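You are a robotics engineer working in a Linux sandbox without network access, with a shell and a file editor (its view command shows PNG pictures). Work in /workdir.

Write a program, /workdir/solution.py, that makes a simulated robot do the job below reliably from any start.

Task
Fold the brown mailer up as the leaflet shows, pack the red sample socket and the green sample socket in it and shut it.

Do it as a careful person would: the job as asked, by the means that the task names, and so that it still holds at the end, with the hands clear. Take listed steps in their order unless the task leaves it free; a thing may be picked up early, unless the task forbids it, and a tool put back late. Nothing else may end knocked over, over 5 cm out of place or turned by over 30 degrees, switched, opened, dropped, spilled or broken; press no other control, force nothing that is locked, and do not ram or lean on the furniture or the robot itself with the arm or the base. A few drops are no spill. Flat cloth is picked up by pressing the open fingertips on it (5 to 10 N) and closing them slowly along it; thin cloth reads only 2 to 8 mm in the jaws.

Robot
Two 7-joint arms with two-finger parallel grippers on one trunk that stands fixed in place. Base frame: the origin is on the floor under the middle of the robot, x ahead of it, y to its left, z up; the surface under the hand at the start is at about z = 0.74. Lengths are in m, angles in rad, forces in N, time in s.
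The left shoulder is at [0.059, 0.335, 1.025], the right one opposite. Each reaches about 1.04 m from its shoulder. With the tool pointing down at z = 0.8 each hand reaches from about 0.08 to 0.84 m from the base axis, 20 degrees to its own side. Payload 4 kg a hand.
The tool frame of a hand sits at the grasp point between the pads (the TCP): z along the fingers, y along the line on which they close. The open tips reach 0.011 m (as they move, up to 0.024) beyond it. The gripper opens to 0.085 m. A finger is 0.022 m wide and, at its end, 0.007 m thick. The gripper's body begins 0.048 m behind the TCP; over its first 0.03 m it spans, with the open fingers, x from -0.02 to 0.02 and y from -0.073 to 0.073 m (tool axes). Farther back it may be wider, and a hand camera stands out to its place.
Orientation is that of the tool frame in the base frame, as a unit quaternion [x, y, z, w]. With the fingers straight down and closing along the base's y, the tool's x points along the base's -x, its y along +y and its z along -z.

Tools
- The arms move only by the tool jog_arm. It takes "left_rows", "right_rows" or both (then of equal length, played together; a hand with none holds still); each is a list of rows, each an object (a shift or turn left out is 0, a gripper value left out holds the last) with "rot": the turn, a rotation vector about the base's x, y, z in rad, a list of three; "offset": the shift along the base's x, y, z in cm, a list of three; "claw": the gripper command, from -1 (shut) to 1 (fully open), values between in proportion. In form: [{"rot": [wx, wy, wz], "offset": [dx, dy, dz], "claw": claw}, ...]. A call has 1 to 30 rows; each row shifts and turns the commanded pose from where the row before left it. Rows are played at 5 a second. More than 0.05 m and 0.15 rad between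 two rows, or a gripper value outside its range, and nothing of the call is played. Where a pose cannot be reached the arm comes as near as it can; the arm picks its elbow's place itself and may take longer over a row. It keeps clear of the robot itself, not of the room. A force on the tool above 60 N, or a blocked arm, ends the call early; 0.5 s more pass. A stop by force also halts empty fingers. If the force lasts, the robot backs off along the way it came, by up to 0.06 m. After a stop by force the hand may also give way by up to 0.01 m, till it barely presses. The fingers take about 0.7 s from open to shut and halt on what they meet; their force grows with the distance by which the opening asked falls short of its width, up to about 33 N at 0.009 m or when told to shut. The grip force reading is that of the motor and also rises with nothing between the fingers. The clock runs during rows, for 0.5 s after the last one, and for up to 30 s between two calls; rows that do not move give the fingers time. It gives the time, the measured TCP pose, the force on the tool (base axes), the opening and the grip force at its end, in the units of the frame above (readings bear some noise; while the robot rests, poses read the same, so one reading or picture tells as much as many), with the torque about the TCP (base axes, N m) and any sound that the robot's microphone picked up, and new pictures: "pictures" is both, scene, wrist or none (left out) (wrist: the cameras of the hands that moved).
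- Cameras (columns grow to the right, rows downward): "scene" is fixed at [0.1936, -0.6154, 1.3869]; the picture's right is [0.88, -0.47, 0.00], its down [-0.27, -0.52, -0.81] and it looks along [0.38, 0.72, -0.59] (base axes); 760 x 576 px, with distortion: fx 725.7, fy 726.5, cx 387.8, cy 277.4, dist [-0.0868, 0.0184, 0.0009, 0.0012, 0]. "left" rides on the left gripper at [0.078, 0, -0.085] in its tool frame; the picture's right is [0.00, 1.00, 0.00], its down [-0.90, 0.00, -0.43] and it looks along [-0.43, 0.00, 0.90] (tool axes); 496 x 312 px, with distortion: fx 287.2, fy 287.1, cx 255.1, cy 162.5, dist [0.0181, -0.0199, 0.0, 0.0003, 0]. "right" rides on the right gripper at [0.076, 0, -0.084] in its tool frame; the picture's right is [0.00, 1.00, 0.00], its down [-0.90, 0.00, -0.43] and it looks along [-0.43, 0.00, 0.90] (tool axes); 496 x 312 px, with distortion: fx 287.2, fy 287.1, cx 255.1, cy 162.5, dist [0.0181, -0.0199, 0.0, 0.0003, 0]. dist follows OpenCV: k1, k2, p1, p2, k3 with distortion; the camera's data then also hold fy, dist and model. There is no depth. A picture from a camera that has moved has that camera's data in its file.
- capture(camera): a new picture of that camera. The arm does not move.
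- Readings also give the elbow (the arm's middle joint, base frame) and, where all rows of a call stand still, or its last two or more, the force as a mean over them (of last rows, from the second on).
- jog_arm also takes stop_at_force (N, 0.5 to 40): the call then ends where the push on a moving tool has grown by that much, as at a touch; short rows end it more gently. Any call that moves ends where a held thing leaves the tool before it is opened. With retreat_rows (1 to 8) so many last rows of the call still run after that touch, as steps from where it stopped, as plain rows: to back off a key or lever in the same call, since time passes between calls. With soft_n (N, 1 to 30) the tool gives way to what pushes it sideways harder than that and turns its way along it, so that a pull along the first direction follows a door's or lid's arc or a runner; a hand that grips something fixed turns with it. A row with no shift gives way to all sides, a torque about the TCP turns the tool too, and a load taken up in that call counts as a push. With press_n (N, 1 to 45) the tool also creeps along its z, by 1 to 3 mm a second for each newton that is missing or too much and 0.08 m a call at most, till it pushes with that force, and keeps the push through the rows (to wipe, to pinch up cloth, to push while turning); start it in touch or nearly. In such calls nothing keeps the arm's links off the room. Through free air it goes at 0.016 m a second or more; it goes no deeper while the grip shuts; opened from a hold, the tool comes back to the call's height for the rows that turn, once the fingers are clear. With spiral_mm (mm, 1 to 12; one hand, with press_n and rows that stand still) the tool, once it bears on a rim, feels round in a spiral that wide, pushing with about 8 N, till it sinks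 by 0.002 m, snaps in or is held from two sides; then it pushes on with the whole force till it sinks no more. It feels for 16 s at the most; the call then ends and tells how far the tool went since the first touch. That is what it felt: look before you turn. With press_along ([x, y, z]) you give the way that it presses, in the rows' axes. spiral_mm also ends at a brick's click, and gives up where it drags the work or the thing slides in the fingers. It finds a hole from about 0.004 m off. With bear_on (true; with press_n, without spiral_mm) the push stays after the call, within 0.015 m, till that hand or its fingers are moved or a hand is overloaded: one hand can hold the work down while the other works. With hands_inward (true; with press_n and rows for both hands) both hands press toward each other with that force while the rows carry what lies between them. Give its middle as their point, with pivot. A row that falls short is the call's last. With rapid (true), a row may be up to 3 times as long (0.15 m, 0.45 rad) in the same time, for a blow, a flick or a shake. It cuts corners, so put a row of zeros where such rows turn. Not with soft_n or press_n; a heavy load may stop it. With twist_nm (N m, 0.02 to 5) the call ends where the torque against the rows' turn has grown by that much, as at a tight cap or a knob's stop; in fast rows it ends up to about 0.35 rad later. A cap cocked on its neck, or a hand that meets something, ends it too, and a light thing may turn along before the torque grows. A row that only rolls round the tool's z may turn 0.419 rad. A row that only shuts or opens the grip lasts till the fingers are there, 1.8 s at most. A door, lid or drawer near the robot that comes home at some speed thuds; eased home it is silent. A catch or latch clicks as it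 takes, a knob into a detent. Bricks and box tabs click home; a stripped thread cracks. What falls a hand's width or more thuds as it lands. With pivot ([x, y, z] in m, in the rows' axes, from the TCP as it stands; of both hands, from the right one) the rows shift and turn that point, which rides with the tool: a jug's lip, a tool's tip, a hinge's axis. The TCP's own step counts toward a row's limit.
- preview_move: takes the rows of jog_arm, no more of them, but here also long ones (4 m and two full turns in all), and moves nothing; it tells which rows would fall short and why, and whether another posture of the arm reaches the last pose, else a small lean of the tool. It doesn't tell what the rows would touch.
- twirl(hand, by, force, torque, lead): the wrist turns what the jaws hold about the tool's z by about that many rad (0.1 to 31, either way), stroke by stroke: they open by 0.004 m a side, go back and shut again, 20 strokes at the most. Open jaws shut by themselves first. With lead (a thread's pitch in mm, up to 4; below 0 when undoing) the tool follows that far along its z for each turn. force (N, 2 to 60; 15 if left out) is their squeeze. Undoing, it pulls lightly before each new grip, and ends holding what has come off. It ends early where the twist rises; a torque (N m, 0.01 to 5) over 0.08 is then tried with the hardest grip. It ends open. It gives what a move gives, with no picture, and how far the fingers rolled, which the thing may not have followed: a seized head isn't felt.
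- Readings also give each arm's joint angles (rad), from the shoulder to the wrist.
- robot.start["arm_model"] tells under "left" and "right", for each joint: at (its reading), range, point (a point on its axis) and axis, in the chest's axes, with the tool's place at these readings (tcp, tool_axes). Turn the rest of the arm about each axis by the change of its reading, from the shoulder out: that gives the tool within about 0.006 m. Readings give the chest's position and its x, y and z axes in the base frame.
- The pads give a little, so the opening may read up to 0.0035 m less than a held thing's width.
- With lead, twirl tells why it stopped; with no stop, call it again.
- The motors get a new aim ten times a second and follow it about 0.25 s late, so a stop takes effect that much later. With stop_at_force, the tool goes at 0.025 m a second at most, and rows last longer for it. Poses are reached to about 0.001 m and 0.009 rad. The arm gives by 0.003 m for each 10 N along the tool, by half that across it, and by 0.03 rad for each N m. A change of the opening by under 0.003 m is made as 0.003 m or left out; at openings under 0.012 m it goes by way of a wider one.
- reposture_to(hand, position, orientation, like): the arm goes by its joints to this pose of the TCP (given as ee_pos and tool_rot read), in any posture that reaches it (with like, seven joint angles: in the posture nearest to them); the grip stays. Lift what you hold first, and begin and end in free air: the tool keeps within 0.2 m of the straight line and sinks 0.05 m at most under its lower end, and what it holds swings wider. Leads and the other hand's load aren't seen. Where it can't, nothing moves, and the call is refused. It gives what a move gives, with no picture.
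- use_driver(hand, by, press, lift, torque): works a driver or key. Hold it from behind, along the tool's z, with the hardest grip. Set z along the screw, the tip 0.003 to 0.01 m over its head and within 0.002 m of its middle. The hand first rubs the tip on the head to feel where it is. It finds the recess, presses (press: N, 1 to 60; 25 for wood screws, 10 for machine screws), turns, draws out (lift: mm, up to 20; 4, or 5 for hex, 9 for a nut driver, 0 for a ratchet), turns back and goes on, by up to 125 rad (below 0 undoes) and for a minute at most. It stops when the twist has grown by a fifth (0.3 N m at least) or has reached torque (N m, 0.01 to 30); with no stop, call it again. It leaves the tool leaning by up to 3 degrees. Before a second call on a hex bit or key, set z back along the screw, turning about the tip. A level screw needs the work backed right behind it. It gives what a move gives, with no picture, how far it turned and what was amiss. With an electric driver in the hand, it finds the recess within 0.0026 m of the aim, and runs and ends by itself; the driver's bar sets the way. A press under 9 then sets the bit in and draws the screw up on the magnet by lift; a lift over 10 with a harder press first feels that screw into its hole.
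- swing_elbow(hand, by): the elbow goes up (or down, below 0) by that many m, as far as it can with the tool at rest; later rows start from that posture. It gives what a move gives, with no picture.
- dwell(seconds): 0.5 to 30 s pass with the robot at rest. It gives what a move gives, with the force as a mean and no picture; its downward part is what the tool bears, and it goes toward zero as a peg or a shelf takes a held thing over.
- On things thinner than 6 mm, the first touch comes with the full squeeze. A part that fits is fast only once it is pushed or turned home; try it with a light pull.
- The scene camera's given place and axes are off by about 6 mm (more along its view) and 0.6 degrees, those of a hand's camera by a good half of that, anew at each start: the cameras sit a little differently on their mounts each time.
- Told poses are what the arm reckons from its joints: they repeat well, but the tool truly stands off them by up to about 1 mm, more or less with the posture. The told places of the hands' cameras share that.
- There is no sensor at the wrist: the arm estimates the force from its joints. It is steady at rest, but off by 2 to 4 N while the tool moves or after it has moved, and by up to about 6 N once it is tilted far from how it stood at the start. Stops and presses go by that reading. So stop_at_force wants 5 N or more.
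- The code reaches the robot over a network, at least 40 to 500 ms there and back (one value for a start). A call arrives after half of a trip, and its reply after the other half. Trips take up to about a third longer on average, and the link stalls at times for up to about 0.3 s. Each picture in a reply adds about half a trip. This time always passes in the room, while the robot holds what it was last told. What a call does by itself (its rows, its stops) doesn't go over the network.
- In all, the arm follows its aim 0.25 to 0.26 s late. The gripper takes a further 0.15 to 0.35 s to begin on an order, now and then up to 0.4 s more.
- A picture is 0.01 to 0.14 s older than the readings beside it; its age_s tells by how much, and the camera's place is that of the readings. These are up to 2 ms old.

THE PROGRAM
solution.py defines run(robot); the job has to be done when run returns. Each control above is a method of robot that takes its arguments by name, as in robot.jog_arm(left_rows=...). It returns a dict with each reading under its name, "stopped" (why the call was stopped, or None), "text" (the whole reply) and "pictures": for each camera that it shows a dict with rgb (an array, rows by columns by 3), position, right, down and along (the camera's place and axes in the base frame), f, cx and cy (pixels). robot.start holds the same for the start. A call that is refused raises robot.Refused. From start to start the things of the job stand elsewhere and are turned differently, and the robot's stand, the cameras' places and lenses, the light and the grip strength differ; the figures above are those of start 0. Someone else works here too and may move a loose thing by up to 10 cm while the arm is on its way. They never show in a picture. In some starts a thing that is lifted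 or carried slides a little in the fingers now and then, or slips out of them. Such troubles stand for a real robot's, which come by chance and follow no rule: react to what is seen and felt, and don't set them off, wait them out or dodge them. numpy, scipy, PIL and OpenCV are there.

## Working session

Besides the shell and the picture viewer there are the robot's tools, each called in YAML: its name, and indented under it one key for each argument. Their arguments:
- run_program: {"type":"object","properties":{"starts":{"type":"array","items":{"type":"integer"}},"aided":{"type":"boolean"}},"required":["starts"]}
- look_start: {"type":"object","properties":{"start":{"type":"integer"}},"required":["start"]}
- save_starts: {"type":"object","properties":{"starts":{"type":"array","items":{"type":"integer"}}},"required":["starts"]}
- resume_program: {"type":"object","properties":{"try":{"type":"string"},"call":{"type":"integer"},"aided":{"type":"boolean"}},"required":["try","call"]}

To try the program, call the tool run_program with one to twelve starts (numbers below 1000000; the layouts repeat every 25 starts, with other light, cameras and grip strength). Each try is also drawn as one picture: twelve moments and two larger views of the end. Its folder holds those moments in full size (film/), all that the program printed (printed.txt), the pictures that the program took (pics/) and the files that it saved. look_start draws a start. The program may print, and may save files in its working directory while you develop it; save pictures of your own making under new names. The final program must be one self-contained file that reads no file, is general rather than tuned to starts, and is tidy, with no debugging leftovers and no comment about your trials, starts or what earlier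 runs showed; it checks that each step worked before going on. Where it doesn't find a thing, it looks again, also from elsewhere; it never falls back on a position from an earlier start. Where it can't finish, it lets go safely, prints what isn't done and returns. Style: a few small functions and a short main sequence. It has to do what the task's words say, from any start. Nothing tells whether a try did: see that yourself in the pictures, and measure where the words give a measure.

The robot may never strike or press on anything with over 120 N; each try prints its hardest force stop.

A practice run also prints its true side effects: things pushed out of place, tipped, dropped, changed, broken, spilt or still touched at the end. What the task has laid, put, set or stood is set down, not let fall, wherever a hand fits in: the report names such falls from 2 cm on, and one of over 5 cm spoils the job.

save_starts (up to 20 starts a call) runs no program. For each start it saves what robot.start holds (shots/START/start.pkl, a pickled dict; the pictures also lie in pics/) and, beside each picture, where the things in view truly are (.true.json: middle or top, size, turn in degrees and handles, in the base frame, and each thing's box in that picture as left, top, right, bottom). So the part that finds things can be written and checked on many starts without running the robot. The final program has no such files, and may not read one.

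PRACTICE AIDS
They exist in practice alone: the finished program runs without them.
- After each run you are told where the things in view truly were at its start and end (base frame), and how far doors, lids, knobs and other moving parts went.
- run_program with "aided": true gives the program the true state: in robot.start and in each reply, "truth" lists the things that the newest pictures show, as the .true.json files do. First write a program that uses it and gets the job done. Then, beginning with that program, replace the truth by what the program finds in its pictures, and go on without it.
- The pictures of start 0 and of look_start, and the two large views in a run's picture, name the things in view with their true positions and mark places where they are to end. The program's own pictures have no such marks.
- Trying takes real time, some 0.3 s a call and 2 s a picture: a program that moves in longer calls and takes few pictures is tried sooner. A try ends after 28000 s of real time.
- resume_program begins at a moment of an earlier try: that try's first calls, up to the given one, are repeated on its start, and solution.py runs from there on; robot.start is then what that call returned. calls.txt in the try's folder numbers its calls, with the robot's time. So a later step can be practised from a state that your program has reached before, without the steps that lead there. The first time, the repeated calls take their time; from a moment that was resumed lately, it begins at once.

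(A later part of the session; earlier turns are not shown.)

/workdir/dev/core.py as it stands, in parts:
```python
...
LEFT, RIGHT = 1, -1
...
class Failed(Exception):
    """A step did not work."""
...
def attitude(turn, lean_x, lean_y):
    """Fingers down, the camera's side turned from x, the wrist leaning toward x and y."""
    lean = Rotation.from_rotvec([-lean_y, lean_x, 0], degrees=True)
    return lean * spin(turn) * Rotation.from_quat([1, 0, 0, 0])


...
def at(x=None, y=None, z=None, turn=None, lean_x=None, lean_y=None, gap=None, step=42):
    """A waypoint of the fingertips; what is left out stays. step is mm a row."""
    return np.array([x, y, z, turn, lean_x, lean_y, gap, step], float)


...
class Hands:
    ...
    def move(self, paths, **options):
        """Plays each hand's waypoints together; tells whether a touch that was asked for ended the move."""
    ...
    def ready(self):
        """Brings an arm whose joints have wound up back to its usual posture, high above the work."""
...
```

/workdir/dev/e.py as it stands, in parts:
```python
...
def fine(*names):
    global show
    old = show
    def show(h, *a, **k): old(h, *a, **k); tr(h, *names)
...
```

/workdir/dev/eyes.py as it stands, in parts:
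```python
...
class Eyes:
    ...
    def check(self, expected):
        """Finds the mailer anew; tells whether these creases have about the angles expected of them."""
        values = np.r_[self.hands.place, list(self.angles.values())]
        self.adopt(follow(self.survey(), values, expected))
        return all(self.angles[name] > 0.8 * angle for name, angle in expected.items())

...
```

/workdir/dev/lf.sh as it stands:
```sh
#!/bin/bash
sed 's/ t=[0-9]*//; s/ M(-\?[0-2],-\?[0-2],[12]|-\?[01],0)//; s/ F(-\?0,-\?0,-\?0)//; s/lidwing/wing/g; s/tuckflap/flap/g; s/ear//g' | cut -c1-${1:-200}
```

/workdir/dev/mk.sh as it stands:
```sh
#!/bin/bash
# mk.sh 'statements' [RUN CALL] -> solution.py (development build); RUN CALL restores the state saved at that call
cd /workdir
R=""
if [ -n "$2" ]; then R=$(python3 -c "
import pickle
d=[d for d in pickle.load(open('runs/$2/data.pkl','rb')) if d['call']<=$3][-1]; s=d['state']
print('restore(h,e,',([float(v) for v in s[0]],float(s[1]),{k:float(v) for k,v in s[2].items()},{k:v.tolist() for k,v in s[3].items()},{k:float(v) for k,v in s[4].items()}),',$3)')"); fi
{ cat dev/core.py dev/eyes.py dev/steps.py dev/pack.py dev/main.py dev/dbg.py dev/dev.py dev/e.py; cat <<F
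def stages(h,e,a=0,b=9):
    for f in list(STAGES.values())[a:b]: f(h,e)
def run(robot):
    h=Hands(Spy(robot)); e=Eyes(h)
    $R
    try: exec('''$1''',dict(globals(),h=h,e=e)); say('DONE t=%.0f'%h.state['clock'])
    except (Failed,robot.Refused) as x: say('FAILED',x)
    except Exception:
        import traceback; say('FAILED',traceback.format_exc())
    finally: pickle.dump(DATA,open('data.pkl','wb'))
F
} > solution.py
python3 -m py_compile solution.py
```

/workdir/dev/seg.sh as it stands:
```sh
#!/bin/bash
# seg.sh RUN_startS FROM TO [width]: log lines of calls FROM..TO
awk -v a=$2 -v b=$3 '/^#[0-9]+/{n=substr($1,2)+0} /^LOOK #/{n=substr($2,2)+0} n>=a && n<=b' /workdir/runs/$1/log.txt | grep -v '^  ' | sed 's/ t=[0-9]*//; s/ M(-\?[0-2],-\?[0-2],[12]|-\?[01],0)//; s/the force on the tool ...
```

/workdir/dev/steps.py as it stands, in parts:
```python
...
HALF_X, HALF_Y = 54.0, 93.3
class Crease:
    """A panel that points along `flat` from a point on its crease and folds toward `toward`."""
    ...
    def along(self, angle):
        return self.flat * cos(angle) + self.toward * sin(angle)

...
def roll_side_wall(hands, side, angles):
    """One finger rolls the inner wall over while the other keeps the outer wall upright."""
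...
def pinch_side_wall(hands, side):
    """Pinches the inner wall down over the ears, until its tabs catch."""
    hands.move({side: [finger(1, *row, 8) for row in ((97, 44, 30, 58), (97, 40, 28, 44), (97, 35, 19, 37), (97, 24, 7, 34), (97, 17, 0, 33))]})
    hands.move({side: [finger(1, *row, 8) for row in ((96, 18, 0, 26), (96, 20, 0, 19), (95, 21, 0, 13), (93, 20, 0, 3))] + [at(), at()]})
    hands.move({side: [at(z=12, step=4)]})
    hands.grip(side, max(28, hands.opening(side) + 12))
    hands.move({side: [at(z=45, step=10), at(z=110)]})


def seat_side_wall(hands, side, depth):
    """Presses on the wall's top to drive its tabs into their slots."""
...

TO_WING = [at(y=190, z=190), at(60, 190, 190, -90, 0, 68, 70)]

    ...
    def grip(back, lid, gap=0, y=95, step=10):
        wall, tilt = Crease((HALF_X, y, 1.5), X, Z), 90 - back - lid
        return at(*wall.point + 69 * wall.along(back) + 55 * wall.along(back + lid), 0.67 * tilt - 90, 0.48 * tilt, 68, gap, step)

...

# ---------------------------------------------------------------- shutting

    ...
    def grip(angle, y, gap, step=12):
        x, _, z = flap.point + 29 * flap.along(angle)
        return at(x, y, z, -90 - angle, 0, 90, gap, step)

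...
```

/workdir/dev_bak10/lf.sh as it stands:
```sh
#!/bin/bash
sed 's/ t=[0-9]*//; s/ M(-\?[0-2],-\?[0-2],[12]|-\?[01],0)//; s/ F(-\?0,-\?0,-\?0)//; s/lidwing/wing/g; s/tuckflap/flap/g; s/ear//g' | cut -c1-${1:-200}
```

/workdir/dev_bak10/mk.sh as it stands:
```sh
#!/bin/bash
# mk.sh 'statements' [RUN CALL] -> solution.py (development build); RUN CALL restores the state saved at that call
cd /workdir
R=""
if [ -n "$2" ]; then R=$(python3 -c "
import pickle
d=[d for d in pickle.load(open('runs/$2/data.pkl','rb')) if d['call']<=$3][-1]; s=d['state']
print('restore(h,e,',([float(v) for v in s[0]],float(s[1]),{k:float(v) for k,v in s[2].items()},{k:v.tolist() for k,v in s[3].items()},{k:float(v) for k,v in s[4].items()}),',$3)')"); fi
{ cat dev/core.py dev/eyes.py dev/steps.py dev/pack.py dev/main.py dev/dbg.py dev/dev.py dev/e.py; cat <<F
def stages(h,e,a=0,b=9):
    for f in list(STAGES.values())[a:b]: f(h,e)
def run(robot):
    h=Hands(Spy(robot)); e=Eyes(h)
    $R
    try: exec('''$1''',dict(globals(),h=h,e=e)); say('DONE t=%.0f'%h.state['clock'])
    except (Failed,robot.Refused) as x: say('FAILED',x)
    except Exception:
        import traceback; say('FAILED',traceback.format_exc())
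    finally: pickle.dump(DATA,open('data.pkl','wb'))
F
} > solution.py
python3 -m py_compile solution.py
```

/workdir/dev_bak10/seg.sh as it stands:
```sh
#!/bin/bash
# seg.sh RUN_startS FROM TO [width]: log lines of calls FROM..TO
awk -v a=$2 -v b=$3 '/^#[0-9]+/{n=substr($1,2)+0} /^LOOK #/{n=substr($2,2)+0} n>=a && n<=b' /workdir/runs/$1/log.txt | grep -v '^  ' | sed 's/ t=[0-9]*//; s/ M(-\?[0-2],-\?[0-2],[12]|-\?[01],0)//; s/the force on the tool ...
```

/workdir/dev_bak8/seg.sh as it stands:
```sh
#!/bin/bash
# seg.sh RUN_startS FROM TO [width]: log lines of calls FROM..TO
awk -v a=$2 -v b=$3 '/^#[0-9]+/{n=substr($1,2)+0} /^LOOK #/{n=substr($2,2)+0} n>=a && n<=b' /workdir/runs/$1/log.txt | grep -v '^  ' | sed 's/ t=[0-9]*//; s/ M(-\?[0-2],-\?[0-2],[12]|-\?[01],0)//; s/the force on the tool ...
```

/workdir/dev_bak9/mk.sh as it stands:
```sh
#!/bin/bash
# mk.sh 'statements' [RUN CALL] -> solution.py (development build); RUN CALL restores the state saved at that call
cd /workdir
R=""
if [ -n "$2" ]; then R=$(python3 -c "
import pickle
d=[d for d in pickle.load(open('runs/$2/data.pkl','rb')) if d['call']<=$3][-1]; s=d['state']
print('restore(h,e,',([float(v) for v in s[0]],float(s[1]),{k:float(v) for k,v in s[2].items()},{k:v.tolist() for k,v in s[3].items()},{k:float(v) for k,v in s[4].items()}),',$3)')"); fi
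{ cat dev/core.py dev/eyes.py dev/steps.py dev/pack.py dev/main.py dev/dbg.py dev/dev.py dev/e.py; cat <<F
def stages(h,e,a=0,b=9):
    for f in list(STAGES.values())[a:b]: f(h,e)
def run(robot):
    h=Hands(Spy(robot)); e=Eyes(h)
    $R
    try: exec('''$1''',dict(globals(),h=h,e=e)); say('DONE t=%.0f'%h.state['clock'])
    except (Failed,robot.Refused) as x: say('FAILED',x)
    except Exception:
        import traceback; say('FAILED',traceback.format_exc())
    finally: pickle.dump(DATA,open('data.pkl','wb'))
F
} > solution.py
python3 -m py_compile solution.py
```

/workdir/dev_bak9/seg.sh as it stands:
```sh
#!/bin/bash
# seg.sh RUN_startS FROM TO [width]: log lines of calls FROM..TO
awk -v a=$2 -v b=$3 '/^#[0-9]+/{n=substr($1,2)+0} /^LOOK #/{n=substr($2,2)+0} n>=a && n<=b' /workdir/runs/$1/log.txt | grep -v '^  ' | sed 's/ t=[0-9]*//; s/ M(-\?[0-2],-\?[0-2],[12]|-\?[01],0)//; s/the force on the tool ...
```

```bash
cd /workdir; for s in 184 193 188 194 197 198 176 177 180 185 181 178; do echo -n "== $s  "; awk '/^LOOK/{if ($3=="lock") exit} {print}' runs/048_start$s/log.txt | grep -v '^  \|^LOOK' | grep -o '^#[0-9]* [a-z_0-9]*\| front=-\?[0-9]*' | awk '/^#/{n=$0;next}{printf "%s:%s ", substr(n,2,8), substr($1,7)}'; echo; done; dev/seg.sh 048_start184 17 34
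```

```text
== 184  20 p:35 21 p:13 22 front:79 23 front:143 24 wait:145 25 front:84 58 wait:80 68 grip0:90 73 grip2:84 97 ears:82 114 ears:87 116 ears:82 170 grip:90 197 grip:85 
== 193  50 p:39 51 p:15 52 front:81 53 front:144 54 wait:146 55 front:85 98 wait:76 121 grip:90 126 grip:85 146 ears:82 167 ears:85 169 ears:82 228 grip:90 
== 188  19 p:37 20 p:14 21 front:78 22 front:143 24 front:84 59 wait:73 69 grip0:90 74 grip2:85 94 ears:82 111 ears:86 113 ears:82 163 grip:90 
== 194  22 p:37 23 p:14 24 front:78 25 front:144 26 wait:146 27 front:85 64 wait:77 78 grip0:90 83 grip2:85 103 ears:82 120 ears:87 122 ears:83 174 grip:90 
== 197  22 p:38 23 p:14 24 front:80 25 front:144 26 wait:146 27 front:85 64 wait:76 80 grip0:90 85 grip2:85 105 ears:82 122 ears:86 124 ears:82 174 grip:90 
== 198  19 p:37 20 p:14 21 front:79 22 front:143 24 front:84 57 wait:77 71 grip0:90 76 grip2:84 95 ears:82 113 ears:84 115 ears:82 164 grip:90 
== 176  18 p:46 19 p:20 20 front:79 21 front:144 22 wait:146 23 front:85 56 wait:76 70 grip0:90 75 grip2:85 95 ears:82 112 ears:87 114 ears:83 166 grip:90 
== 177  22 p:45 23 p:19 24 front:79 25 front:144 26 wait:146 27 front:85 60 wait:76 74 grip0:90 79 grip2:85 97 ears:87 99 ears:83 116 ears:84 118 ears:82 168 grip:90 
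== 180  18 p:36 19 p:13 20 front:79 21 front:144 22 wait:147 23 front:85 56 wait:78 66 grip0:90 71 grip2:85 91 ears:83 108 ears:85 110 ears:82 162 grip:90 
== 185  21 p:38 22 p:14 23 front:80 24 front:144 25 wait:146 26 front:85 60 wait:77 78 ears:86 80 ears:82 98 ears:84 100 ears:82 148 grip:90 
== 181  21 p:37 22 p:13 23 front:80 24 front:144 25 wait:146 26 front:85 60 wait:77 81 ears:83 82 ears:81 102 ears:83 142 ears:86 144 ears:82 183 _sid:80 195 grip:90 222 grip:85 
== 178  82 p:39 83 p:15 84 front:82 85 front:145 87 front:86 127 wait:76 155 grip:90 160 grip:86 181 ears:83 202 ears:86 204 ears:83 263 grip:90 
#17 down l(19,20,7) F(-5,2,33) j-34,68,-7 
#18 front_wa r(-139,25,10) F(-1,-0,1) j-35,49,75 
#19 p r(-131,24,-0) F(-14,1,11) j-35,48,77 M(3,-0,1|-0,0) 
#20 p r(-113,26,41) F(-13,1,5) j-38,54,81 M(6,-0,1|1,0) front=35 
#21 p r(-144,25,2) F(1,-1,1) j-34,49,74 M(6,-0,1|1,0) front=13 
#22 front_wa r(-72,25,56) F(-3,-3,-1) j-39,41,83 M(6,-0,1|1,0) front=79 
#23 front_wa r(-9,23,39) F(-10,1,7) j-40,44,91 M(6,-0,1|1,0) front=143 Lfe=-16 Rfe=-16 
#24 wait M(6,-0,1|1,0) front=145 Lfe=-24 Rfe=-24 
#25 front_wa r(-91,26,120) F(-0,-2,-1) j-44,49,84 M(6,-0,1|1,0) front=84 Lfe=-10 Rfe=-10 
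#26 front_wa l(18,19,121) F(3,0,-1) j-36,80,-9 M(4,0,1|1,0) 
#27  l(-10,151,250) F(1,-2,-1) j-41,72,-1 r(-9,150,250) F(1,-2,-1) j-61,48,101 M(4,0,1|1,0) 
#30  l(-10,151,249) F(2,-1,-0) j-89,81,140 r(-11,149,250) F(1,-2,0) j-19,48,-53 M(4,0,1|1,0) 
LOOK #32 front R (455,110,-13) e(-0,-1,0.7) front=85/84 [85,0,-0]
#34 _back_wa r(236,104,9) F(1,-1,1) j-40,72,104 
```

```bash
cd /workdir; python3 - <<'E'
exec(open('dev/core.py').read())
for L in (50,68):
  for t in (10,20):
    tool=Rotation.from_rotvec([0,t,0],degrees=True)*attitude(-90,0,L)
    up = tool.apply([0, 0, -1])
    lx, ly = np.degrees(up[:2] / np.sinc(np.arccos(np.clip(up[2], -1, 1)) / np.pi))
    turn = -(attitude(0, lx, ly).inv() * tool).as_rotvec(degrees=True)[2]
    print(L,t,(turn+90)/t,lx/t,ly)
E
python3 - <<'E'
s=open('/workdir/dev/steps.py').read()
a=s.index('TO_WING = '); b=s.index('# ---------------------------------------------------------------- shutting')
new='''def lid_grip(back, lid, gap=0, away=0, step=10):
    """The waypoint of a grip on the lid's upper corner, with the back wall and the lid at these angles."""
    wall, tilt = Crease((HALF_X, 55, 1.5), X, Z), 90 - back - lid
    tip = wall.point + 69 * wall.along(back) + (65 + 0.7 * away) * wall.along(back + lid) + away * Y
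    return at(*tip, 0.47 * tilt - 90, 0.73 * tilt, 50, gap, step)


def square_walls(hands, side, angles):
    """Sets the front and back walls upright, or else their ears would stand too high under the side wall's top.

    The other hand keeps hold of the lid, which must not lean forward over the rising side wall."""
    back, lid = angles["back"], angles["lid"]
    hands.move({-side: [at(y=190, z=240), lid_grip(back, lid, 50, 115, 42), lid_grip(back, lid, 50, 0, 25)],
                side: [at(-88, 52, 150, -180, 0, 0, 0), at(z=58, step=25)]})
    if not 1 < hands.grip(-side, 0) < 6:
        raise Failed("the lid is not in the fingers")
    hands.move({side: [at(-65, step=8)], -side: [lid_grip(88, 1)]})
    if lid > 2:
        hands.move({-side: [lid_grip(90, -8), lid_grip(91, -18), at(), lid_grip(88, 1)]})
    hands.move({side: [at(-77, step=3), at(z=130)]})


def lock_side_wall(hands, side, angles):
    square_walls(hands, side, angles)
    roll_side_wall(hands, side, angles)
    pinch_side_wall(hands, side)
    seat_side_wall(hands, side, 62)
    hands.grip(-side, 30)
    hands.move({-side: [lid_grip(88, 1, 30, 115, 30)]})


'''
s=s[:a]+new+s[b:]
s=s.replace("""    hands.move({side: [at(z=12, step=4)]})
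""","")
open('/workdir/dev/steps.py','w').write(s)
E
cat dev/loc.py | head -60; cat /tmp/kw.txt
```

```text
50 10 0.46723588493974405 0.7314036449490462 50.19649115906183
50 20 0.47004356932443087 0.7288254146519642 50.79117842824763
68 10 0.6754426474120792 0.47836571167083974 68.18365156429203
68 20 0.6782558406272777 0.4749161369481266 68.73622562729004
"""loc.py 'python statements' [from_state] [to_state] : runs steps in the replica"""
import sys,os; sys.path.insert(0,'/workdir/dev'); os.chdir('/workdir')
import sim
for f in('core','steps','dbg','e'): exec(open(f'dev/{f}.py').read())
LOG=sys.stdout
kw=eval(os.environ.get('KW','{}')); r=sim.Robot(**kw); h=Hands(r)
if len(sys.argv)>2 and sys.argv[2]!='-':
    st,hd=pickle.load(open(f'/tmp/st_{sys.argv[2]}.pkl','rb')); r.restore(st); h=Hands(r); h.heading=hd
    for s in NAME: h.aim[s]=(r.aim[NAME[s]][0]*1000,r.aim[NAME[s]][1]); h.gap[s]=r.claw[NAME[s]]*1000; h.goal[s]=h.aim[s]
    for t in r.truth():
        if 'now' in t: LAST[t['name']]=t['now']
else: h.heading={1:-180,-1:180}
def locate(h): true_frame(h)
def snap(h,*c): pass
def up(h):
    h.move({s:[at(y=max(h.tip(s)[1],150),z=max(h.tip(s)[2],130)),at(-10,150,250,-165,0,20,OPEN)] for s in NAME}); true_frame(h)
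def A(): return {"back":r.angle("back wall"),"lid":r.angle("lid"),"front":r.angle("front wall")}|{(n,s):r.angle(NAME[s]+" "+k) for s in NAME for n,k in (("outer","outer wall"),("top","wall top"),("inner","inner wall"))}
locate(h)
try: exec(sys.argv[1])
finally:
    if len(sys.argv)>3: pickle.dump((r.state(),h.heading),open(f'/tmp/st_{sys.argv[3]}.pkl','wb'))
    if FILM: sim.sheet(eval('FILM'+os.environ.get('SEL','[-12:]')))
dict(angles={'front wall':(86,146),'back wall':(85,144),'lid':(9,15),**{f'{s} {e} ear':(-11,-19) for s in('left','right') for e in('front','back')}})
```

```bash
cd /workdir; cat >> dev/e.py <<'E'
def exp3(h, e, sides=(LEFT, RIGHT)):
    fine('back','front','lid','Lwalltop','Linner','Rwalltop')
    for side in sides:
        upright = ["front", "back"] + [(name, side) for name in ("outer", "top", "inner", "front ear", "back ear")]
        h.heard = ""; h.ready(); lock_side_wall(h, side, e.angles); e.check(dict.fromkeys(upright, 88))
E
KW=$(cat /tmp/kw.txt) python3 dev/loc.py 'up(h); print(A()); lock_side_wall(h,LEFT,A()); up(h); print(A()); lock_side_wall(h,RIGHT,A())' raised | dev/lf.sh | cut -c1-260
```

```text
#1  l(-10,150,250) r(-10,150,250) F(-0,0,0)  
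{'back': 85.03999109191703, 'lid': 8.892154111941931, 'front': 86.28553135168731, ('outer', 1): 42.02007624070423, ('top', 1): -0.05901679011886533, ('inner', 1): 10.688902962138021, ('outer', -1): 41
#2 e_walls r(56,55,135) l(-88,52,58) F(-0,-0,0)  
#4 e_walls l(-66,52,58) F(-1,-0,1) r(59,55,135) F(1,-0,-1) o3.0 M(-1,-3,2|-0,1) front=92 Lfe=89 lid=4 Rfe=89  L.bplate>front:1N R.link~lid:2 R.link~flap:2 R.link~Rwing:3 R.knuckle~lid:2 R.knuckle~flap
#5 e_walls r(58,55,135) F(2,-0,-1) o3.0 M(-1,-3,3|-0,1)  R.link~lid:2 R.link~flap:2 R.knuckle~lid:2 R.knuckle~flap:3 R.knuckle~Rwing:2 R.link~Rwing:2
#6 e_walls l(-77,52,130) M(-9,-4,3|0,1) back=80 front=86 Lfe=83 lid=7 Rfe=84  R.link~lid:2 R.link~flap:2 R.link~Rwing:3 R.knuckle~flap:3 R.knuckle~Rwing:2 R.knuckle~lid:2
#7 side_wal l(-19,120,91) F(-0,1,-0) M(-10,-5,3|1,1) Lbe=88 Lfe=89 Linner=16 Louter=83 Lwalltop=4  L.bplate>Linner:1N R.link~lid:2 R.link~flap:2 R.link~Rwing:3 R.knuckle~lid:2 R.knuckle~flap:3 R.knuck
#8 side_wal l(-19,72,60) F(0,2,4) M(-10,-7,3|1,1) Lbe=90 Linner=27 Louter=90 Lwalltop=65  R.link~flap:2 R.link~Rwing:3 R.knuckle~lid:2 R.knuckle~flap:3 R.knuckle~Rwing:2 R.link~lid:2
#9 wait M(-11,-7,3|1,1)  R.link~lid:3 R.link~flap:3 R.link~Rwing:3 R.knuckle~lid:2 R.knuckle~flap:3 R.knuckle~Rwing:2
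#10 _side_wa l(-19,79,18) F(0,-2,2) M(-10,-5,3|0,1) Linner=75 Lwalltop=86  R.link~lid:2 R.link~flap:2 R.link~Rwing:3 R.knuckle~lid:2 R.knuckle~flap:3 R.knuckle~Rwing:2 L.link~Louter:5 L.knuckle~Louter
#11 _side_wa l(-18,89,20) F(1,-4,2) o9.5 M(-8,-1,3|0,1) Linner=90 Lwalltop=90 lid=5  hd: click, click L.link~Lfront:6 L.link~Louter:1 L.knuckle~Ltop:3 R.link~lid:2 R.link~flap:2 R.link~Rwing:3 R.knuck
#13 _side_wa l(-19,91,110) M(-9,-4,4|0,1) back=83  L.link~Louter:5 L.link~Ltop:4 L.knuckle~Louter:5 L.knuckle~Ltop:4 L.link~Lfront:6 L.link~Lback:7 L.link~Linner:3 L.knuckle~Lfront:6 L.knuckle~Linner:
#14 side_wal l(-15,89,110) M(-9,-4,4|0,1)  R.link~lid:2 R.link~flap:2 R.link~Rwing:3 R.knuckle~lid:2 R.knuckle~flap:3 R.knuckle~Rwing:2
#16 side_wal l(-9,89,72) F(10,0,30) M(-4,-4,2|-0,1) back=85  R.link~lid:2 R.link~flap:2 R.link~Rwing:2 R.knuckle~lid:2 R.knuckle~flap:3 R.knuckle~Rwing:2
#17 wait M(-5,-3,2|-0,1)  R.link~lid:2 R.link~flap:3 R.link~Rwing:2 R.knuckle~lid:2 R.knuckle~flap:3 R.knuckle~Rwing:2
#18 side_wal l(-15,89,120) M(-9,-4,4|0,1) back=83  R.link~lid:2 R.link~flap:2 R.link~Rwing:2 R.knuckle~lid:2 R.knuckle~flap:3 R.knuckle~Rwing:2
#20 side_wal r(58,170,217) M(-8,-5,1|1,0) lid=8  R.link~lid:3 R.link~flap:3 R.link~Rwing:3 R.knuckle~lid:3 R.knuckle~flap:3 R.knuckle~Rwing:3 L.box~flap:7
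#21  l(-10,150,250) r(-10,150,250) F(-0,0,0) M(-8,-5,1|1,0) back=85  
{'back': 84.77093906763542, 'lid': 8.301629216875897, 'front': 86.11044142776991, ('outer', 1): 89.94211127232238, ('top', 1): 90.00170743318178, ('inner', 1): 89.99998004984427, ('outer', -1): 41.972
#22 e_walls l(57,55,135) r(-88,52,58) F(-0,0,0)  
#24 e_walls r(-66,52,58) F(-1,0,0) l(58,55,135) F(1,0,-1) o3.0 M(-2,3,4|0,1) front=91 lid=4 Rfe=87  L.link~lid:2 L.link~flap:2 L.link~Lwing:3 L.knuckle~lid:2 L.knuckle~flap:3 L.knuckle~Lwing:2
#25 e_walls l(58,55,135) F(2,-0,-1) o3.0 M(-2,3,4|0,1) back=87  L.link~lid:2 L.link~flap:2 L.knuckle~flap:3 L.knuckle~Lwing:2 L.link~Lwing:2 L.knuckle~lid:2
#26 e_walls r(-77,52,130) M(-9,4,5|-0,1) back=83 front=88 lid=7 Rfe=84  L.link~flap:2 L.link~Lwing:3 L.knuckle~lid:2 L.knuckle~flap:3 L.knuckle~Lwing:2 L.link~lid:2
#27 side_wal r(-19,120,91) F(0,1,0) M(-9,6,4|-1,1) Rbe=88 Rfe=89 Rinner=14 Router=84 Rwalltop=4  R.aplate>Rinner:1N L.link~lid:2 L.link~flap:2 L.link~Lwing:3 L.knuckle~lid:2 L.knuckle~flap:3 L.knuckle
#28 side_wal r(-19,73,60) F(0,2,3) M(-8,7,3|-1,1) Rinner=24 Router=90 Rwalltop=67  L.link~Lwing:3 L.knuckle~lid:2 L.knuckle~flap:3 L.knuckle~Lwing:2 L.link~flap:2 L.link~lid:2
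#29 wait M(-8,6,3|-1,1)  L.link~lid:2 L.link~flap:2 L.link~Lwing:3 L.knuckle~lid:2 L.knuckle~flap:3 L.knuckle~Lwing:2
#30 _side_wa r(-19,79,18) F(0,-2,2) M(-8,4,3|-0,1) Rinner=70 Rwalltop=92  L.link~lid:2 L.link~flap:2 L.link~Lwing:3 L.knuckle~lid:2 L.knuckle~flap:3 L.knuckle~Lwing:2 R.link~Router:5 R.knuckle~Router:
#31 _side_wa r(-18,89,20) F(1,-4,2) o9.5 M(-8,1,3|0,0) Rinner=90  hd: click, click L.link~lid:2 L.link~flap:2 L.link~Lwing:2 L.knuckle~lid:2 L.knuckle~flap:3 L.knuckle~Lwing:2 R.link~Rfront:6 R.link~R
#33 _side_wa r(-19,92,110) M(-9,4,4|-0,1)  L.link~lid:2 L.link~flap:2 L.link~Lwing:3 L.knuckle~lid:2 L.knuckle~flap:3 L.knuckle~Lwing:2 R.link~Rfront:6 R.link~Rback:7 R.link~Rtop:4 R.link~Rinner:3 R.k
#34 side_wal r(-15,89,110) M(-9,5,4|-0,1)  L.link~lid:2 L.link~flap:2 L.link~Lwing:3 L.knuckle~lid:2 L.knuckle~flap:3 L.knuckle~Lwing:2
#36 side_wal r(-15,89,72) F(0,-0,30) M(-8,5,3|-0,1)  L.link~lid:2 L.link~flap:2 L.link~Lwing:3 L.knuckle~lid:2 L.knuckle~flap:3 L.knuckle~Lwing:2
#37 wait M(-8,5,3|-0,1)  L.link~lid:2 L.link~flap:2 L.link~Lwing:3 L.knuckle~lid:2 L.knuckle~flap:3 L.knuckle~Lwing:2
#38 side_wal r(-15,89,120) M(-9,5,4|-0,1)  L.link~lid:2 L.link~flap:2 L.knuckle~lid:2 L.knuckle~flap:3 L.knuckle~Lwing:2 L.link~Lwing:3
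#40 side_wal l(58,170,217) M(-8,6,1|-1,0)  L.link~lid:3 L.link~flap:3 L.link~Lwing:3 L.knuckle~lid:2 L.knuckle~flap:2 L.knuckle~Lwing:3 R.box~flap:7
```

```bash
cd /workdir; sed -i 's/lid_grip(back, lid, 50, 0, 25)\]/lid_grip(back, lid, 50, 3.5, 25)]/' dev/steps.py
KW=$(cat /tmp/kw.txt) python3 dev/loc.py '
up(h); a=A(); side=LEFT; hands=h; back,lid=a["back"],a["lid"]
hands.move({-side: [at(y=190, z=240), lid_grip(back, lid, 50, 115, 42), lid_grip(back, lid, 50, 3.5, 25)], side: [at(-88, 52, 150, -180, 0, 0, 0), at(z=58, step=25)]})
hands.grip(-side,0)
hands.move({side: [at(-65, step=8)], -side: [lid_grip(88, 1)]})
for g in ((90,-8),(91,-18),(91,-24),(88,1)): hands.move({-side:[lid_grip(*g)]}); print(A())
hands.move({side: [at(-77, step=3), at(z=130)]}); print(A())
' raised | dev/lf.sh | cut -c1-150; grep -n "def .*plast\|rest\|yield" dev/sim.py | head -20
```

```text
#1  l(-10,150,250) r(-10,150,250) F(-0,0,0)  
#2 le> r(55,59,138) l(-88,52,58) F(-0,-0,0)  
#4 le> l(-66,52,58) F(-2,1,1) r(58,55,136) F(1,1,1) o3.0 front=92 Lfe=89 lid=5 Rfe=89  L.bplate>front:0N R.link~lid:2 R.link~flap:2 R.link~Rwing:3 R.k
#5 le> r(64,55,135) F(3,2,1) o3.6 M(-3,2,2|-1,0) lid=-1  R.link~lid:2 R.link~flap:2 R.link~Rwing:2 R.knuckle~lid:2 R.knuckle~flap:3 R.knuckle~Rwing:2
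{'back': 84.76616827171787, 'lid': -1.179460889710631, 'front': 92.32065570724131, ('outer', 1): 42.00134159981183, ('top', 1): -0.05922633731300556, 
#6 le> r(72,55,133) F(5,4,3) o4.6 M(-4,2,2|-1,0) lid=-9  R.link~lid:2 R.link~flap:2 R.knuckle~lid:2 R.knuckle~flap:3 R.knuckle~Rwing:2 R.link~Rwing:2
{'back': 84.23006366741382, 'lid': -8.563689988408942, 'front': 92.32251852321251, ('outer', 1): 41.98925004970376, ('top', 1): -0.05923822179648736, 
#7 le> r(78,55,131) F(5,5,4) o3.9 M(-4,2,2|-1,0) lid=-18  R.link~lid:2 R.link~flap:2 R.link~Rwing:2 R.knuckle~lid:2 R.knuckle~flap:3 R.knuckle~Rwing:2
{'back': 86.39219918340166, 'lid': -17.881625585622395, 'front': 92.32280562582845, ('outer', 1): 41.98876831771755, ('top', 1): -0.059239793734659665
#8 le> r(55,54,135) F(-0,0,2) o3.0 back=90 lid=-3  R.link~lid:2 R.link~flap:2 R.knuckle~lid:2 R.knuckle~flap:3 R.knuckle~Rwing:2 R.link~Rwing:2
{'back': 90.4472949650105, 'lid': -2.61111381290074, 'front': 92.31346863949837, ('outer', 1): 41.91260111497157, ('top', 1): -0.05933785334474567, ('
#9 le> l(-77,52,130) front=86 Lfe=83 Rbe=87 Rfe=84  R.link~lid:3 R.link~flap:3 R.link~Rwing:3 R.knuckle~lid:2 R.knuckle~flap:3 R.knuckle~Rwing:2
{'back': 90.49433162905375, 'lid': -2.6262383422723277, 'front': 86.28681952630919, ('outer', 1): 41.971796468238914, ('top', 1): -0.05907333478455300
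67:        s.mx=np.full(len(P),13.0); s.rest=np.zeros(len(P)); s.lat={}
74:            i=list(P).index(k); d.qpos[s.hq[i]]=np.radians(a); s.mx[i]=max(mx,13); s.rest[i]=.59*mx
84:        s.rest=np.maximum(s.rest,a-rng)
85:        s.rest+=np.where(a>18,np.maximum(.59*a-s.rest,0)*dt/2.,0)*np.clip((a-13)/40,0,1)
86:        s.rest=np.minimum(s.rest,a+rng*1.0)
87:        s.m.jnt_stiffness[s.hj]=M/np.radians(rng); s.m.qpos_spring[s.hq]=np.radians(s.rest)
195:    def state(s): return dict(q=s.d.qpos.copy(),mx=s.mx.copy(),rest=s.rest.copy(),lat=dict(s.lat),aim={h:list(v) for h,v in s.aim.items()},claw=dict(s.claw),w=dict(s.w))
196:    def restore(s,t):
197:        s.d.qpos[:]=t['q']; s.mx=t['mx'].copy(); s.rest=t['rest'].copy(); s.lat=dict(t['lat']); s.aim={h:list(v) for h,v in t['aim'].items()}; s.claw=dict(t['claw']); s.w=dict(t['w'])
```

```bash
cd /workdir; sed -i 's/hands.move({-side: \[lid_grip(90, -8), lid_grip(91, -18), at(), lid_grip(88, 1)\]})/hands.move({-side: [lid_grip(90, -8), lid_grip(91, -20), at()]})\n        hands.move({-side: [lid_grip(88, 1)]})/' dev/steps.py; grep -n "lid_grip" dev/steps.py; dev/mk.sh 'exp3(h,e)' 048_start184 167
```

```text
234:def lid_grip(back, lid, gap=0, away=0, step=10):
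246:    hands.move({-side: [at(y=190, z=240), lid_grip(back, lid, 50, 115, 42), lid_grip(back, lid, 50, 3.5, 25)],
250:    hands.move({side: [at(-65, step=8)], -side: [lid_grip(88, 1)]})
252:        hands.move({-side: [lid_grip(90, -8), lid_grip(91, -20), at()]})
253:        hands.move({-side: [lid_grip(88, 1)]})
263:    hands.move({-side: [lid_grip(88, 1, 30, 115, 30)]})
```

resume_program:
  try: "048_start184"
  call: 167
  aided: true

```text
start 184: the program ran to its end; ended at 539 s after 54 calls; force stops 0; side effects: none; picture: runs/052_start184/film.png
truly, at the start (base frame, m): brown mailer middle [0.451, 0.112, 0.741], turned -105.0 degrees; red sample socket middle [0.618, 0.325, 0.768], turned 62.0 degrees; brown mailer inside top [0.455, 0.111, 0.743], turned -105.0 degrees; green sample socket middle [0.636, -0.136, 0.768], turned 4.0 degrees; socket lid middle [0.615, 0.327, 0.794], turned to -0.0 degrees (shut 0.0, open 115.0); blackened bulb middle [0.363, -0.495, 0.781], turned -90.0 degrees; scrap tray middle [0.478, -0.63, 0.757], turned -90.0 degrees; brown mailer left inner wall middle [0.505, 0.308, 0.741], turned to 0.0 degrees (shut 90.0, open 0.0); yellow plug middle [0.494, 0.442, 0.746], turned 90.0 degrees; brown mailer left wall top middle [0.495, 0.272, 0.741], turned to 0.0 degrees (shut 90.0, open 0.0); new bulb middle [0.363, -0.435, 0.781], turned -90.0 degrees; green plug middle [0.442, 0.442, 0.746], turned 90.0 degrees; brown mailer left outer wall middle [0.485, 0.236, 0.741], turned to -0.0 degrees (shut 90.0, open 0.0); bulb holder middle [0.363, -0.465, 0.75], turned -90.0 degrees; red plug middle [0.39, 0.442, 0.746], turned 90.0 degrees; brown mailer left back ear middle [0.565, 0.199, 0.741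], turned to 0.0 degrees (shut 90.0, open 0.0)
truly, at the end (base frame, m): brown mailer middle [0.459, 0.112, 0.741], turned -88.0 degrees; red sample socket middle [0.618, 0.325, 0.768], turned 62.0 degrees; brown mailer inside top [0.463, 0.113, 0.743], turned -88.0 degrees; green sample socket middle [0.636, -0.136, 0.768], turned 4.0 degrees; brown mailer left lid wing middle [0.509, 0.222, 0.863], turned to -0.2 degrees (shut 90.0, open 0.0); brown mailer right lid wing middle [0.518, 0.007, 0.863], turned to -0.2 degrees (shut 90.0, open 0.0); brown mailer tuck flap middle [0.515, 0.115, 0.946], turned to 1.0 degrees (shut 90.0, open 0.0); brown mailer right wall top middle [0.463, 0.022, 0.811], turned to 84.9 degrees (shut 90.0, open 0.0); brown mailer left wall top middle [0.456, 0.203, 0.81], turned to 91.4 degrees (shut 90.0, open 0.0); brown mailer lid middle [0.514, 0.115, 0.863], turned to -1.8 degrees (shut 90.0, open 0.0); brown mailer right outer wall middle [0.463, 0.019, 0.776], turned to 89.6 degrees (shut 90.0, open 0.0); brown mailer left outer wall middle [0.455, 0.206, 0.776], turned to 89.6 degrees (shut 90.0, open 0.0); brown mailer right inner wall middle [0.463, 0.026, 0.777], turned to 94.5 degrees (shut 90.0, open 0.0); brown mailer left inner wall middle [0.456, 0.199, 0.776], turned to 88.0 degrees (shut 90.0, open 0.0); brown mailer right front ear middle [0.433, 0.021, 0.775], turned to 89.5 degrees (shut 90.0, open 0.0); brown mailer left front ear middle [0.425, 0.201, 0.775], turned to 89.5 degrees (shut 90.0, open 0.0)
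truly, parts that move: socket lid turns from 0 (shut) to 115 (open) degrees: -0 at the start, -0 to -0 on the way, -0 at the end; brown mailer left inner wall turns from 90 (shut) to 0 (open) degrees: 0 at the start, 0 to 110.1 on the way, 88 at the end; brown mailer left wall top turns from 90 (shut) to 0 (open) degrees: 0 at the start, 0 to 93 on the way, 91.4 at the end; brown mailer left outer wall turns from 90 (shut) to 0 (open) degrees: -0 at the start, -0 to 90.3 on the way, 89.6 at the end; brown mailer left back ear turns from 90 (shut) to 0 (open) degrees: 0 at the start, 0 to 90 on the way, 89.5 at the end; brown mailer left lid wing turns from 90 (shut) to 0 (open) degrees: -0 at the start, -0.4 to 0.1 on the way, -0.2 at the end; brown mailer right lid wing turns from 90 (shut) to 0 (open) degrees: 0.8 at the start, -1.2 to 0.8 on the way, -0.2 at the end; brown mailer tuck flap turns from 90 (shut) to 0 (open) degrees: 1.1 at the start, 1 to 1.1 on the way, 1 at the end
```

```bash
cd /workdir; cat runs/052_start184/log.txt | cut -c1-200 | sed 's/ j-\?[0-9]*,[0-9]*,-\?[0-9]*//g' | awk '/^     \[/{gsub(/[\x27()\[\] ]/,""); printf "   {%s}", $0; next}{printf "\n%s", $0}'
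```

```text
#168  t=429 r(-10,150,340) F(1,-1,-0) M(0,0,1|-1,0) back=82 front=82 Lbe=86 Lfe=85 Linner=9 Louter=38 lid=2 Rinner=8    {Linner,8.9,Lwalltop,1.3,lid,2.4,front,81.6,back,82.0,Rwalltop,1.3}
NOTE reposture [-32, 17, -33, 102, -12, 64, -6] [-19, 55, -95, 92, 49, 73, 91]
#171 e_walls t=442 r(70,59,137) F(4,-2,0) l(-89,52,58) F(1,1,3) M(0,0,1|-1,0) Rbe=86    {front,81.6,lid,2.4,back,82.0,Lwalltop,1.3,Rwalltop,1.3,Linner,8.9}
#172 grip0 t=443 r(70,56,135) F(4,-2,0) o2.9 M(0,0,2|0,0)    {front,81.6,lid,3.2,Lwalltop,1.3,back,82.0,Rwalltop,1.3,Linner,8.9}
#173 e_walls t=445 l(-65,52,58) F(-1,1,1) r(58,55,136) F(3,-3,-1) o3.1 M(0,1,2|-1,0) back=88 front=90    {front,89.9,lid,1.2,Lwalltop,1.3,back,88.2,Linner,8.9}
#174 e_walls t=447 r(75,55,133) F(6,-1,-1) o3.1 M(-4,1,3|-1,1) back=86 front=93 Lfe=88 lid=-13 Rfe=88    {front,92.6,lid,-13.2,Lwalltop,1.3,back,86.1,Linner,8.9}
#175 e_walls t=448 r(55,53,136) F(4,-2,2) o3.1 M(-2,3,2|0,1) back=90 lid=-1    {front,92.5,lid,-1.3,Lwalltop,1.3,back,90.3,Rwalltop,1.3}
#176 e_walls t=450 l(-78,51,130) F(0,-0,-0) M(-2,2,2|0,0) front=85 Lfe=85 Rfe=84 Router=37    {lid,-1.2,front,84.7,back,89.6,Rwalltop,1.3}
#177 side_wal t=453 l(-19,121,92) F(0,1,-2) M(0,1,2|0,0) Lbe=89 Lfe=89 Linner=12 Louter=86 Lwalltop=5    {Linner,12.2,Lwalltop,4.6,lid,-2.2,back,90.6,Rwalltop,1.3}
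#178 side_wal t=457 l(-18,73,59) F(1,1,2) M(0,1,2|0,0) Linner=22 Louter=90 Lwalltop=68    {Lwalltop,67.8,Linner,22.0,lid,-2.3,front,84.1,back,90.9}
#179 wait t=459 M(0,1,2|0,0)    {Lwalltop,69.1,Linner,20.3,lid,-2.3,front,84.1,back,90.9}
#180 _side_wa t=462 l(-18,81,18) F(1,-1,3) M(1,2,2|0,0) Linner=63 Lwalltop=93    {Linner,62.6,Lwalltop,93.0,lid,-2.3,front,84.4,back,90.9}
#181 _side_wa t=463 l(-19,92,22) F(-1,-4,3) o9.1 M(0,2,1|0,0) Linner=110 Lwalltop=70    {Linner,110.1,Lwalltop,70.0,lid,-2.3,front,84.4,back,90.9}
#182 grip28 t=465 l(-19,92,21) F(1,-2,1) M(0,2,2|0,0) Linner=105 Lwalltop=74    {Linner,105.1,Lwalltop,74.0,lid,-2.3,front,84.4,back,90.9}
#183 _side_wa t=466 l(-19,93,112) F(3,1,-1) M(0,1,2|0,0)    {Lwalltop,74.4,lid,-2.3,Linner,104.8,back,90.9,front,84.4}
#184 side_wal t=467 l(-15,88,109) F(1,-0,1) M(0,1,2|0,0)    {Lwalltop,74.4,lid,-2.3,Linner,104.7,front,84.4,back,90.8}
#185 grip0 t=468 l(-15,88,109) F(0,0,0) M(0,1,2|0,0)    {Lwalltop,74.6,lid,-2.3,Linner,104.6,front,84.4,back,90.8}
#186 side_wal t=470 l(-15,88,71) F(-1,1,24) M(0,1,1|0,0) front=87 Linner=88 Lwalltop=92 heard: click, click   {Lwalltop,91.9,Linner,88.4,lid,-2.1,front,87.1,back,90.7}
#187 wait t=472 M(0,1,1|0,0)    {Lwalltop,92.4,Linner,88.0,lid,-2.1,front,87.5,back,90.7}
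#188 side_wal t=473 l(-15,89,120) F(1,1,-0) M(0,1,2|0,0)    {Lwalltop,91.5,lid,-2.2,Linner,87.9,back,90.7,Rwalltop,1.2}
#189 grip30 t=474 r(55,55,135) F(2,-1,-1) M(0,1,1|0,0)    {Lwalltop,91.5,lid,-1.7,Linner,87.9,back,90.7,Rwalltop,1.2}
#190 side_wal t=476 r(59,172,215) F(2,-3,-2) M(0,1,1|0,0)    {Lwalltop,91.5,Linner,87.9,lid,-1.7,front,87.9,back,90.7,Rwalltop,1.2}
#191  t=480 l(-10,150,251) F(0,-1,-2) r(-10,150,250) F(1,-1,0) M(0,1,1|0,0)    {Lwalltop,91.5,lid,-1.7,Rwalltop,1.2,Linner,87.9}
#194  t=486 l(-10,150,250) F(1,-0,-0) r(-10,149,251) F(1,-1,0) M(0,1,1|0,0)    {Lwalltop,91.5,lid,-1.7,Rwalltop,1.2,Linner,87.9}
LOOK #196 lock L (455,113,2) e(0,-0,0.4) mis0.007 [89,89,1]
  truth Lbe=90 Lfe=90 Linner=88 Louter=90 Lwalltop=92 Rbe=86 Rfe=84 Rinner=8 Router=37
  joints [-31, 16, -31, 103, -13, 63, -5] [18, 21, -10, 94, -17, 58, -27]
#198 e_walls t=496 l(55,58,138) F(1,0,-0) r(-86,53,58) F(1,1,0) M(-0,0,1|-0,0)    {front,87.9,lid,-1.7,Lwalltop,91.5,Linner,87.9,Rwalltop,1.2,back,90.7}
#199 grip0 t=497 l(55,56,136) F(1,-0,0) o2.9 M(3,0,2|1,0)    {front,87.9,lid,-0.7,Lwalltop,91.5,Linner,87.9,back,90.7,Rwalltop,1.2}
#200 e_walls t=499 r(-63,54,59) F(-1,1,-1) l(58,55,136) F(-1,-0,2) o2.9 M(3,-1,2|-0,1) front=89    {front,89.1,lid,-1.0,Lwalltop,91.5,Rwalltop,1.2,Linner,87.9,back,90.7}
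#201 e_walls t=501 r(-75,53,129) F(0,0,1) M(3,-1,2|-0,1)    {lid,-1.0,Lwalltop,91.5,Linner,88.0,front,89.2,back,90.7}
#202 side_wal t=505 r(-19,120,92) F(2,-1,-0) M(4,-1,2|-0,0) Rbe=89 Rfe=89 Rinner=12 Router=86 Rwalltop=5    {Rwalltop,4.8,lid,-1.7,Lwalltop,91.4,Linner,88.0}
#203 side_wal t=508 r(-19,72,60) F(2,-2,0) M(4,-1,1|-0,0) Rinner=21 Router=90 Rwalltop=68    {Rwalltop,67.8,lid,-1.5,front,89.2,Lwalltop,91.4,back,90.6}
#204 wait t=511 M(5,0,2|-0,0)    {Rwalltop,69.3,lid,-1.4,front,89.2,Lwalltop,91.4,back,90.6}
#205 _side_wa t=513 r(-20,80,17) F(1,-1,3) M(5,-1,2|1,0) Rinner=57 Rwalltop=98    {Rwalltop,97.9,lid,-1.4,front,89.2,Lwalltop,91.4,back,90.6}
#206 _side_wa t=515 r(-20,91,21) F(1,-1,-1) o9.1 M(5,-1,2|1,0) Rinner=110 Rwalltop=70    {Rwalltop,70.4,lid,-1.5,front,89.2,Lwalltop,91.4,back,90.6}
#207 grip28 t=516 r(-20,91,21) F(1,-1,-0) M(5,-1,2|-0,0) Rinner=103 Rwalltop=76    {Rwalltop,75.8,lid,-1.5,front,89.2,Lwalltop,91.4,back,90.6}
#208 _side_wa t=518 r(-20,92,111) F(1,-1,2) M(4,-1,2|-0,0)    {Rwalltop,76.3,lid,-1.5,Lwalltop,91.4,Linner,88.0}
#209 side_wal t=519 r(-15,89,109) F(1,-0,2) M(5,-1,2|-0,0)    {Rwalltop,76.4,lid,-1.5,Lwalltop,91.4,Linner,88.0}
#210 grip0 t=520 r(-15,89,109) F(0,-0,1) M(4,-1,2|-0,0)    {Rwalltop,76.6,lid,-1.5,Lwalltop,91.4,Linner,88.0}
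#211 side_wal t=522 r(-15,88,72) F(-3,1,17) M(5,-1,1|-0,0) Rinner=94 Rwalltop=85 heard: click, click   {Rwalltop,84.8,lid,-1.5,Lwalltop,91.4,front,89.2,Linner,88.0}
#212 wait t=524 M(5,-1,1|-0,0)    {Rwalltop,84.9,lid,-1.5,Lwalltop,91.4,front,89.2,Linner,88.0}
#213 side_wal t=525 r(-15,89,120) F(-0,-0,1) M(4,-1,2|-0,0)    {Rwalltop,84.9,lid,-1.5,Lwalltop,91.4,Linner,88.0}
#214 grip30 t=527 l(58,56,136) F(1,0,-1) M(4,-1,1|-0,0)    {Rwalltop,84.9,lid,-1.8,Lwalltop,91.4,Linner,88.0}
#215 side_wal t=528 l(59,170,214) F(1,0,-2) M(4,-1,1|-0,0)    {Rwalltop,84.9,lid,-1.8,front,89.3,back,90.7,Lwalltop,91.4}
#216  t=532 l(-10,150,250) F(3,0,-1) r(-10,150,250) F(1,-2,-0) M(4,-1,1|-0,0)    {Lwalltop,91.4,Rwalltop,84.9,lid,-1.8,Linner,88.0}
#219  t=538 l(-10,150,250) F(1,-1,1) r(-10,150,250) F(0,-1,-0) M(4,-1,1|-0,0)    {Rwalltop,84.9,Lwalltop,91.4,lid,-1.8,Linner,88.0}
LOOK #221 lock R (460,112,3) e(1,-0,0.7) mis0.008 [90,92,-3]
  truth Lfe=90 Linner=88 Louter=90 Lwalltop=91 Rbe=90 Rfe=90 Rinner=94 Router=90 Rwalltop=85
DONE t=538
```

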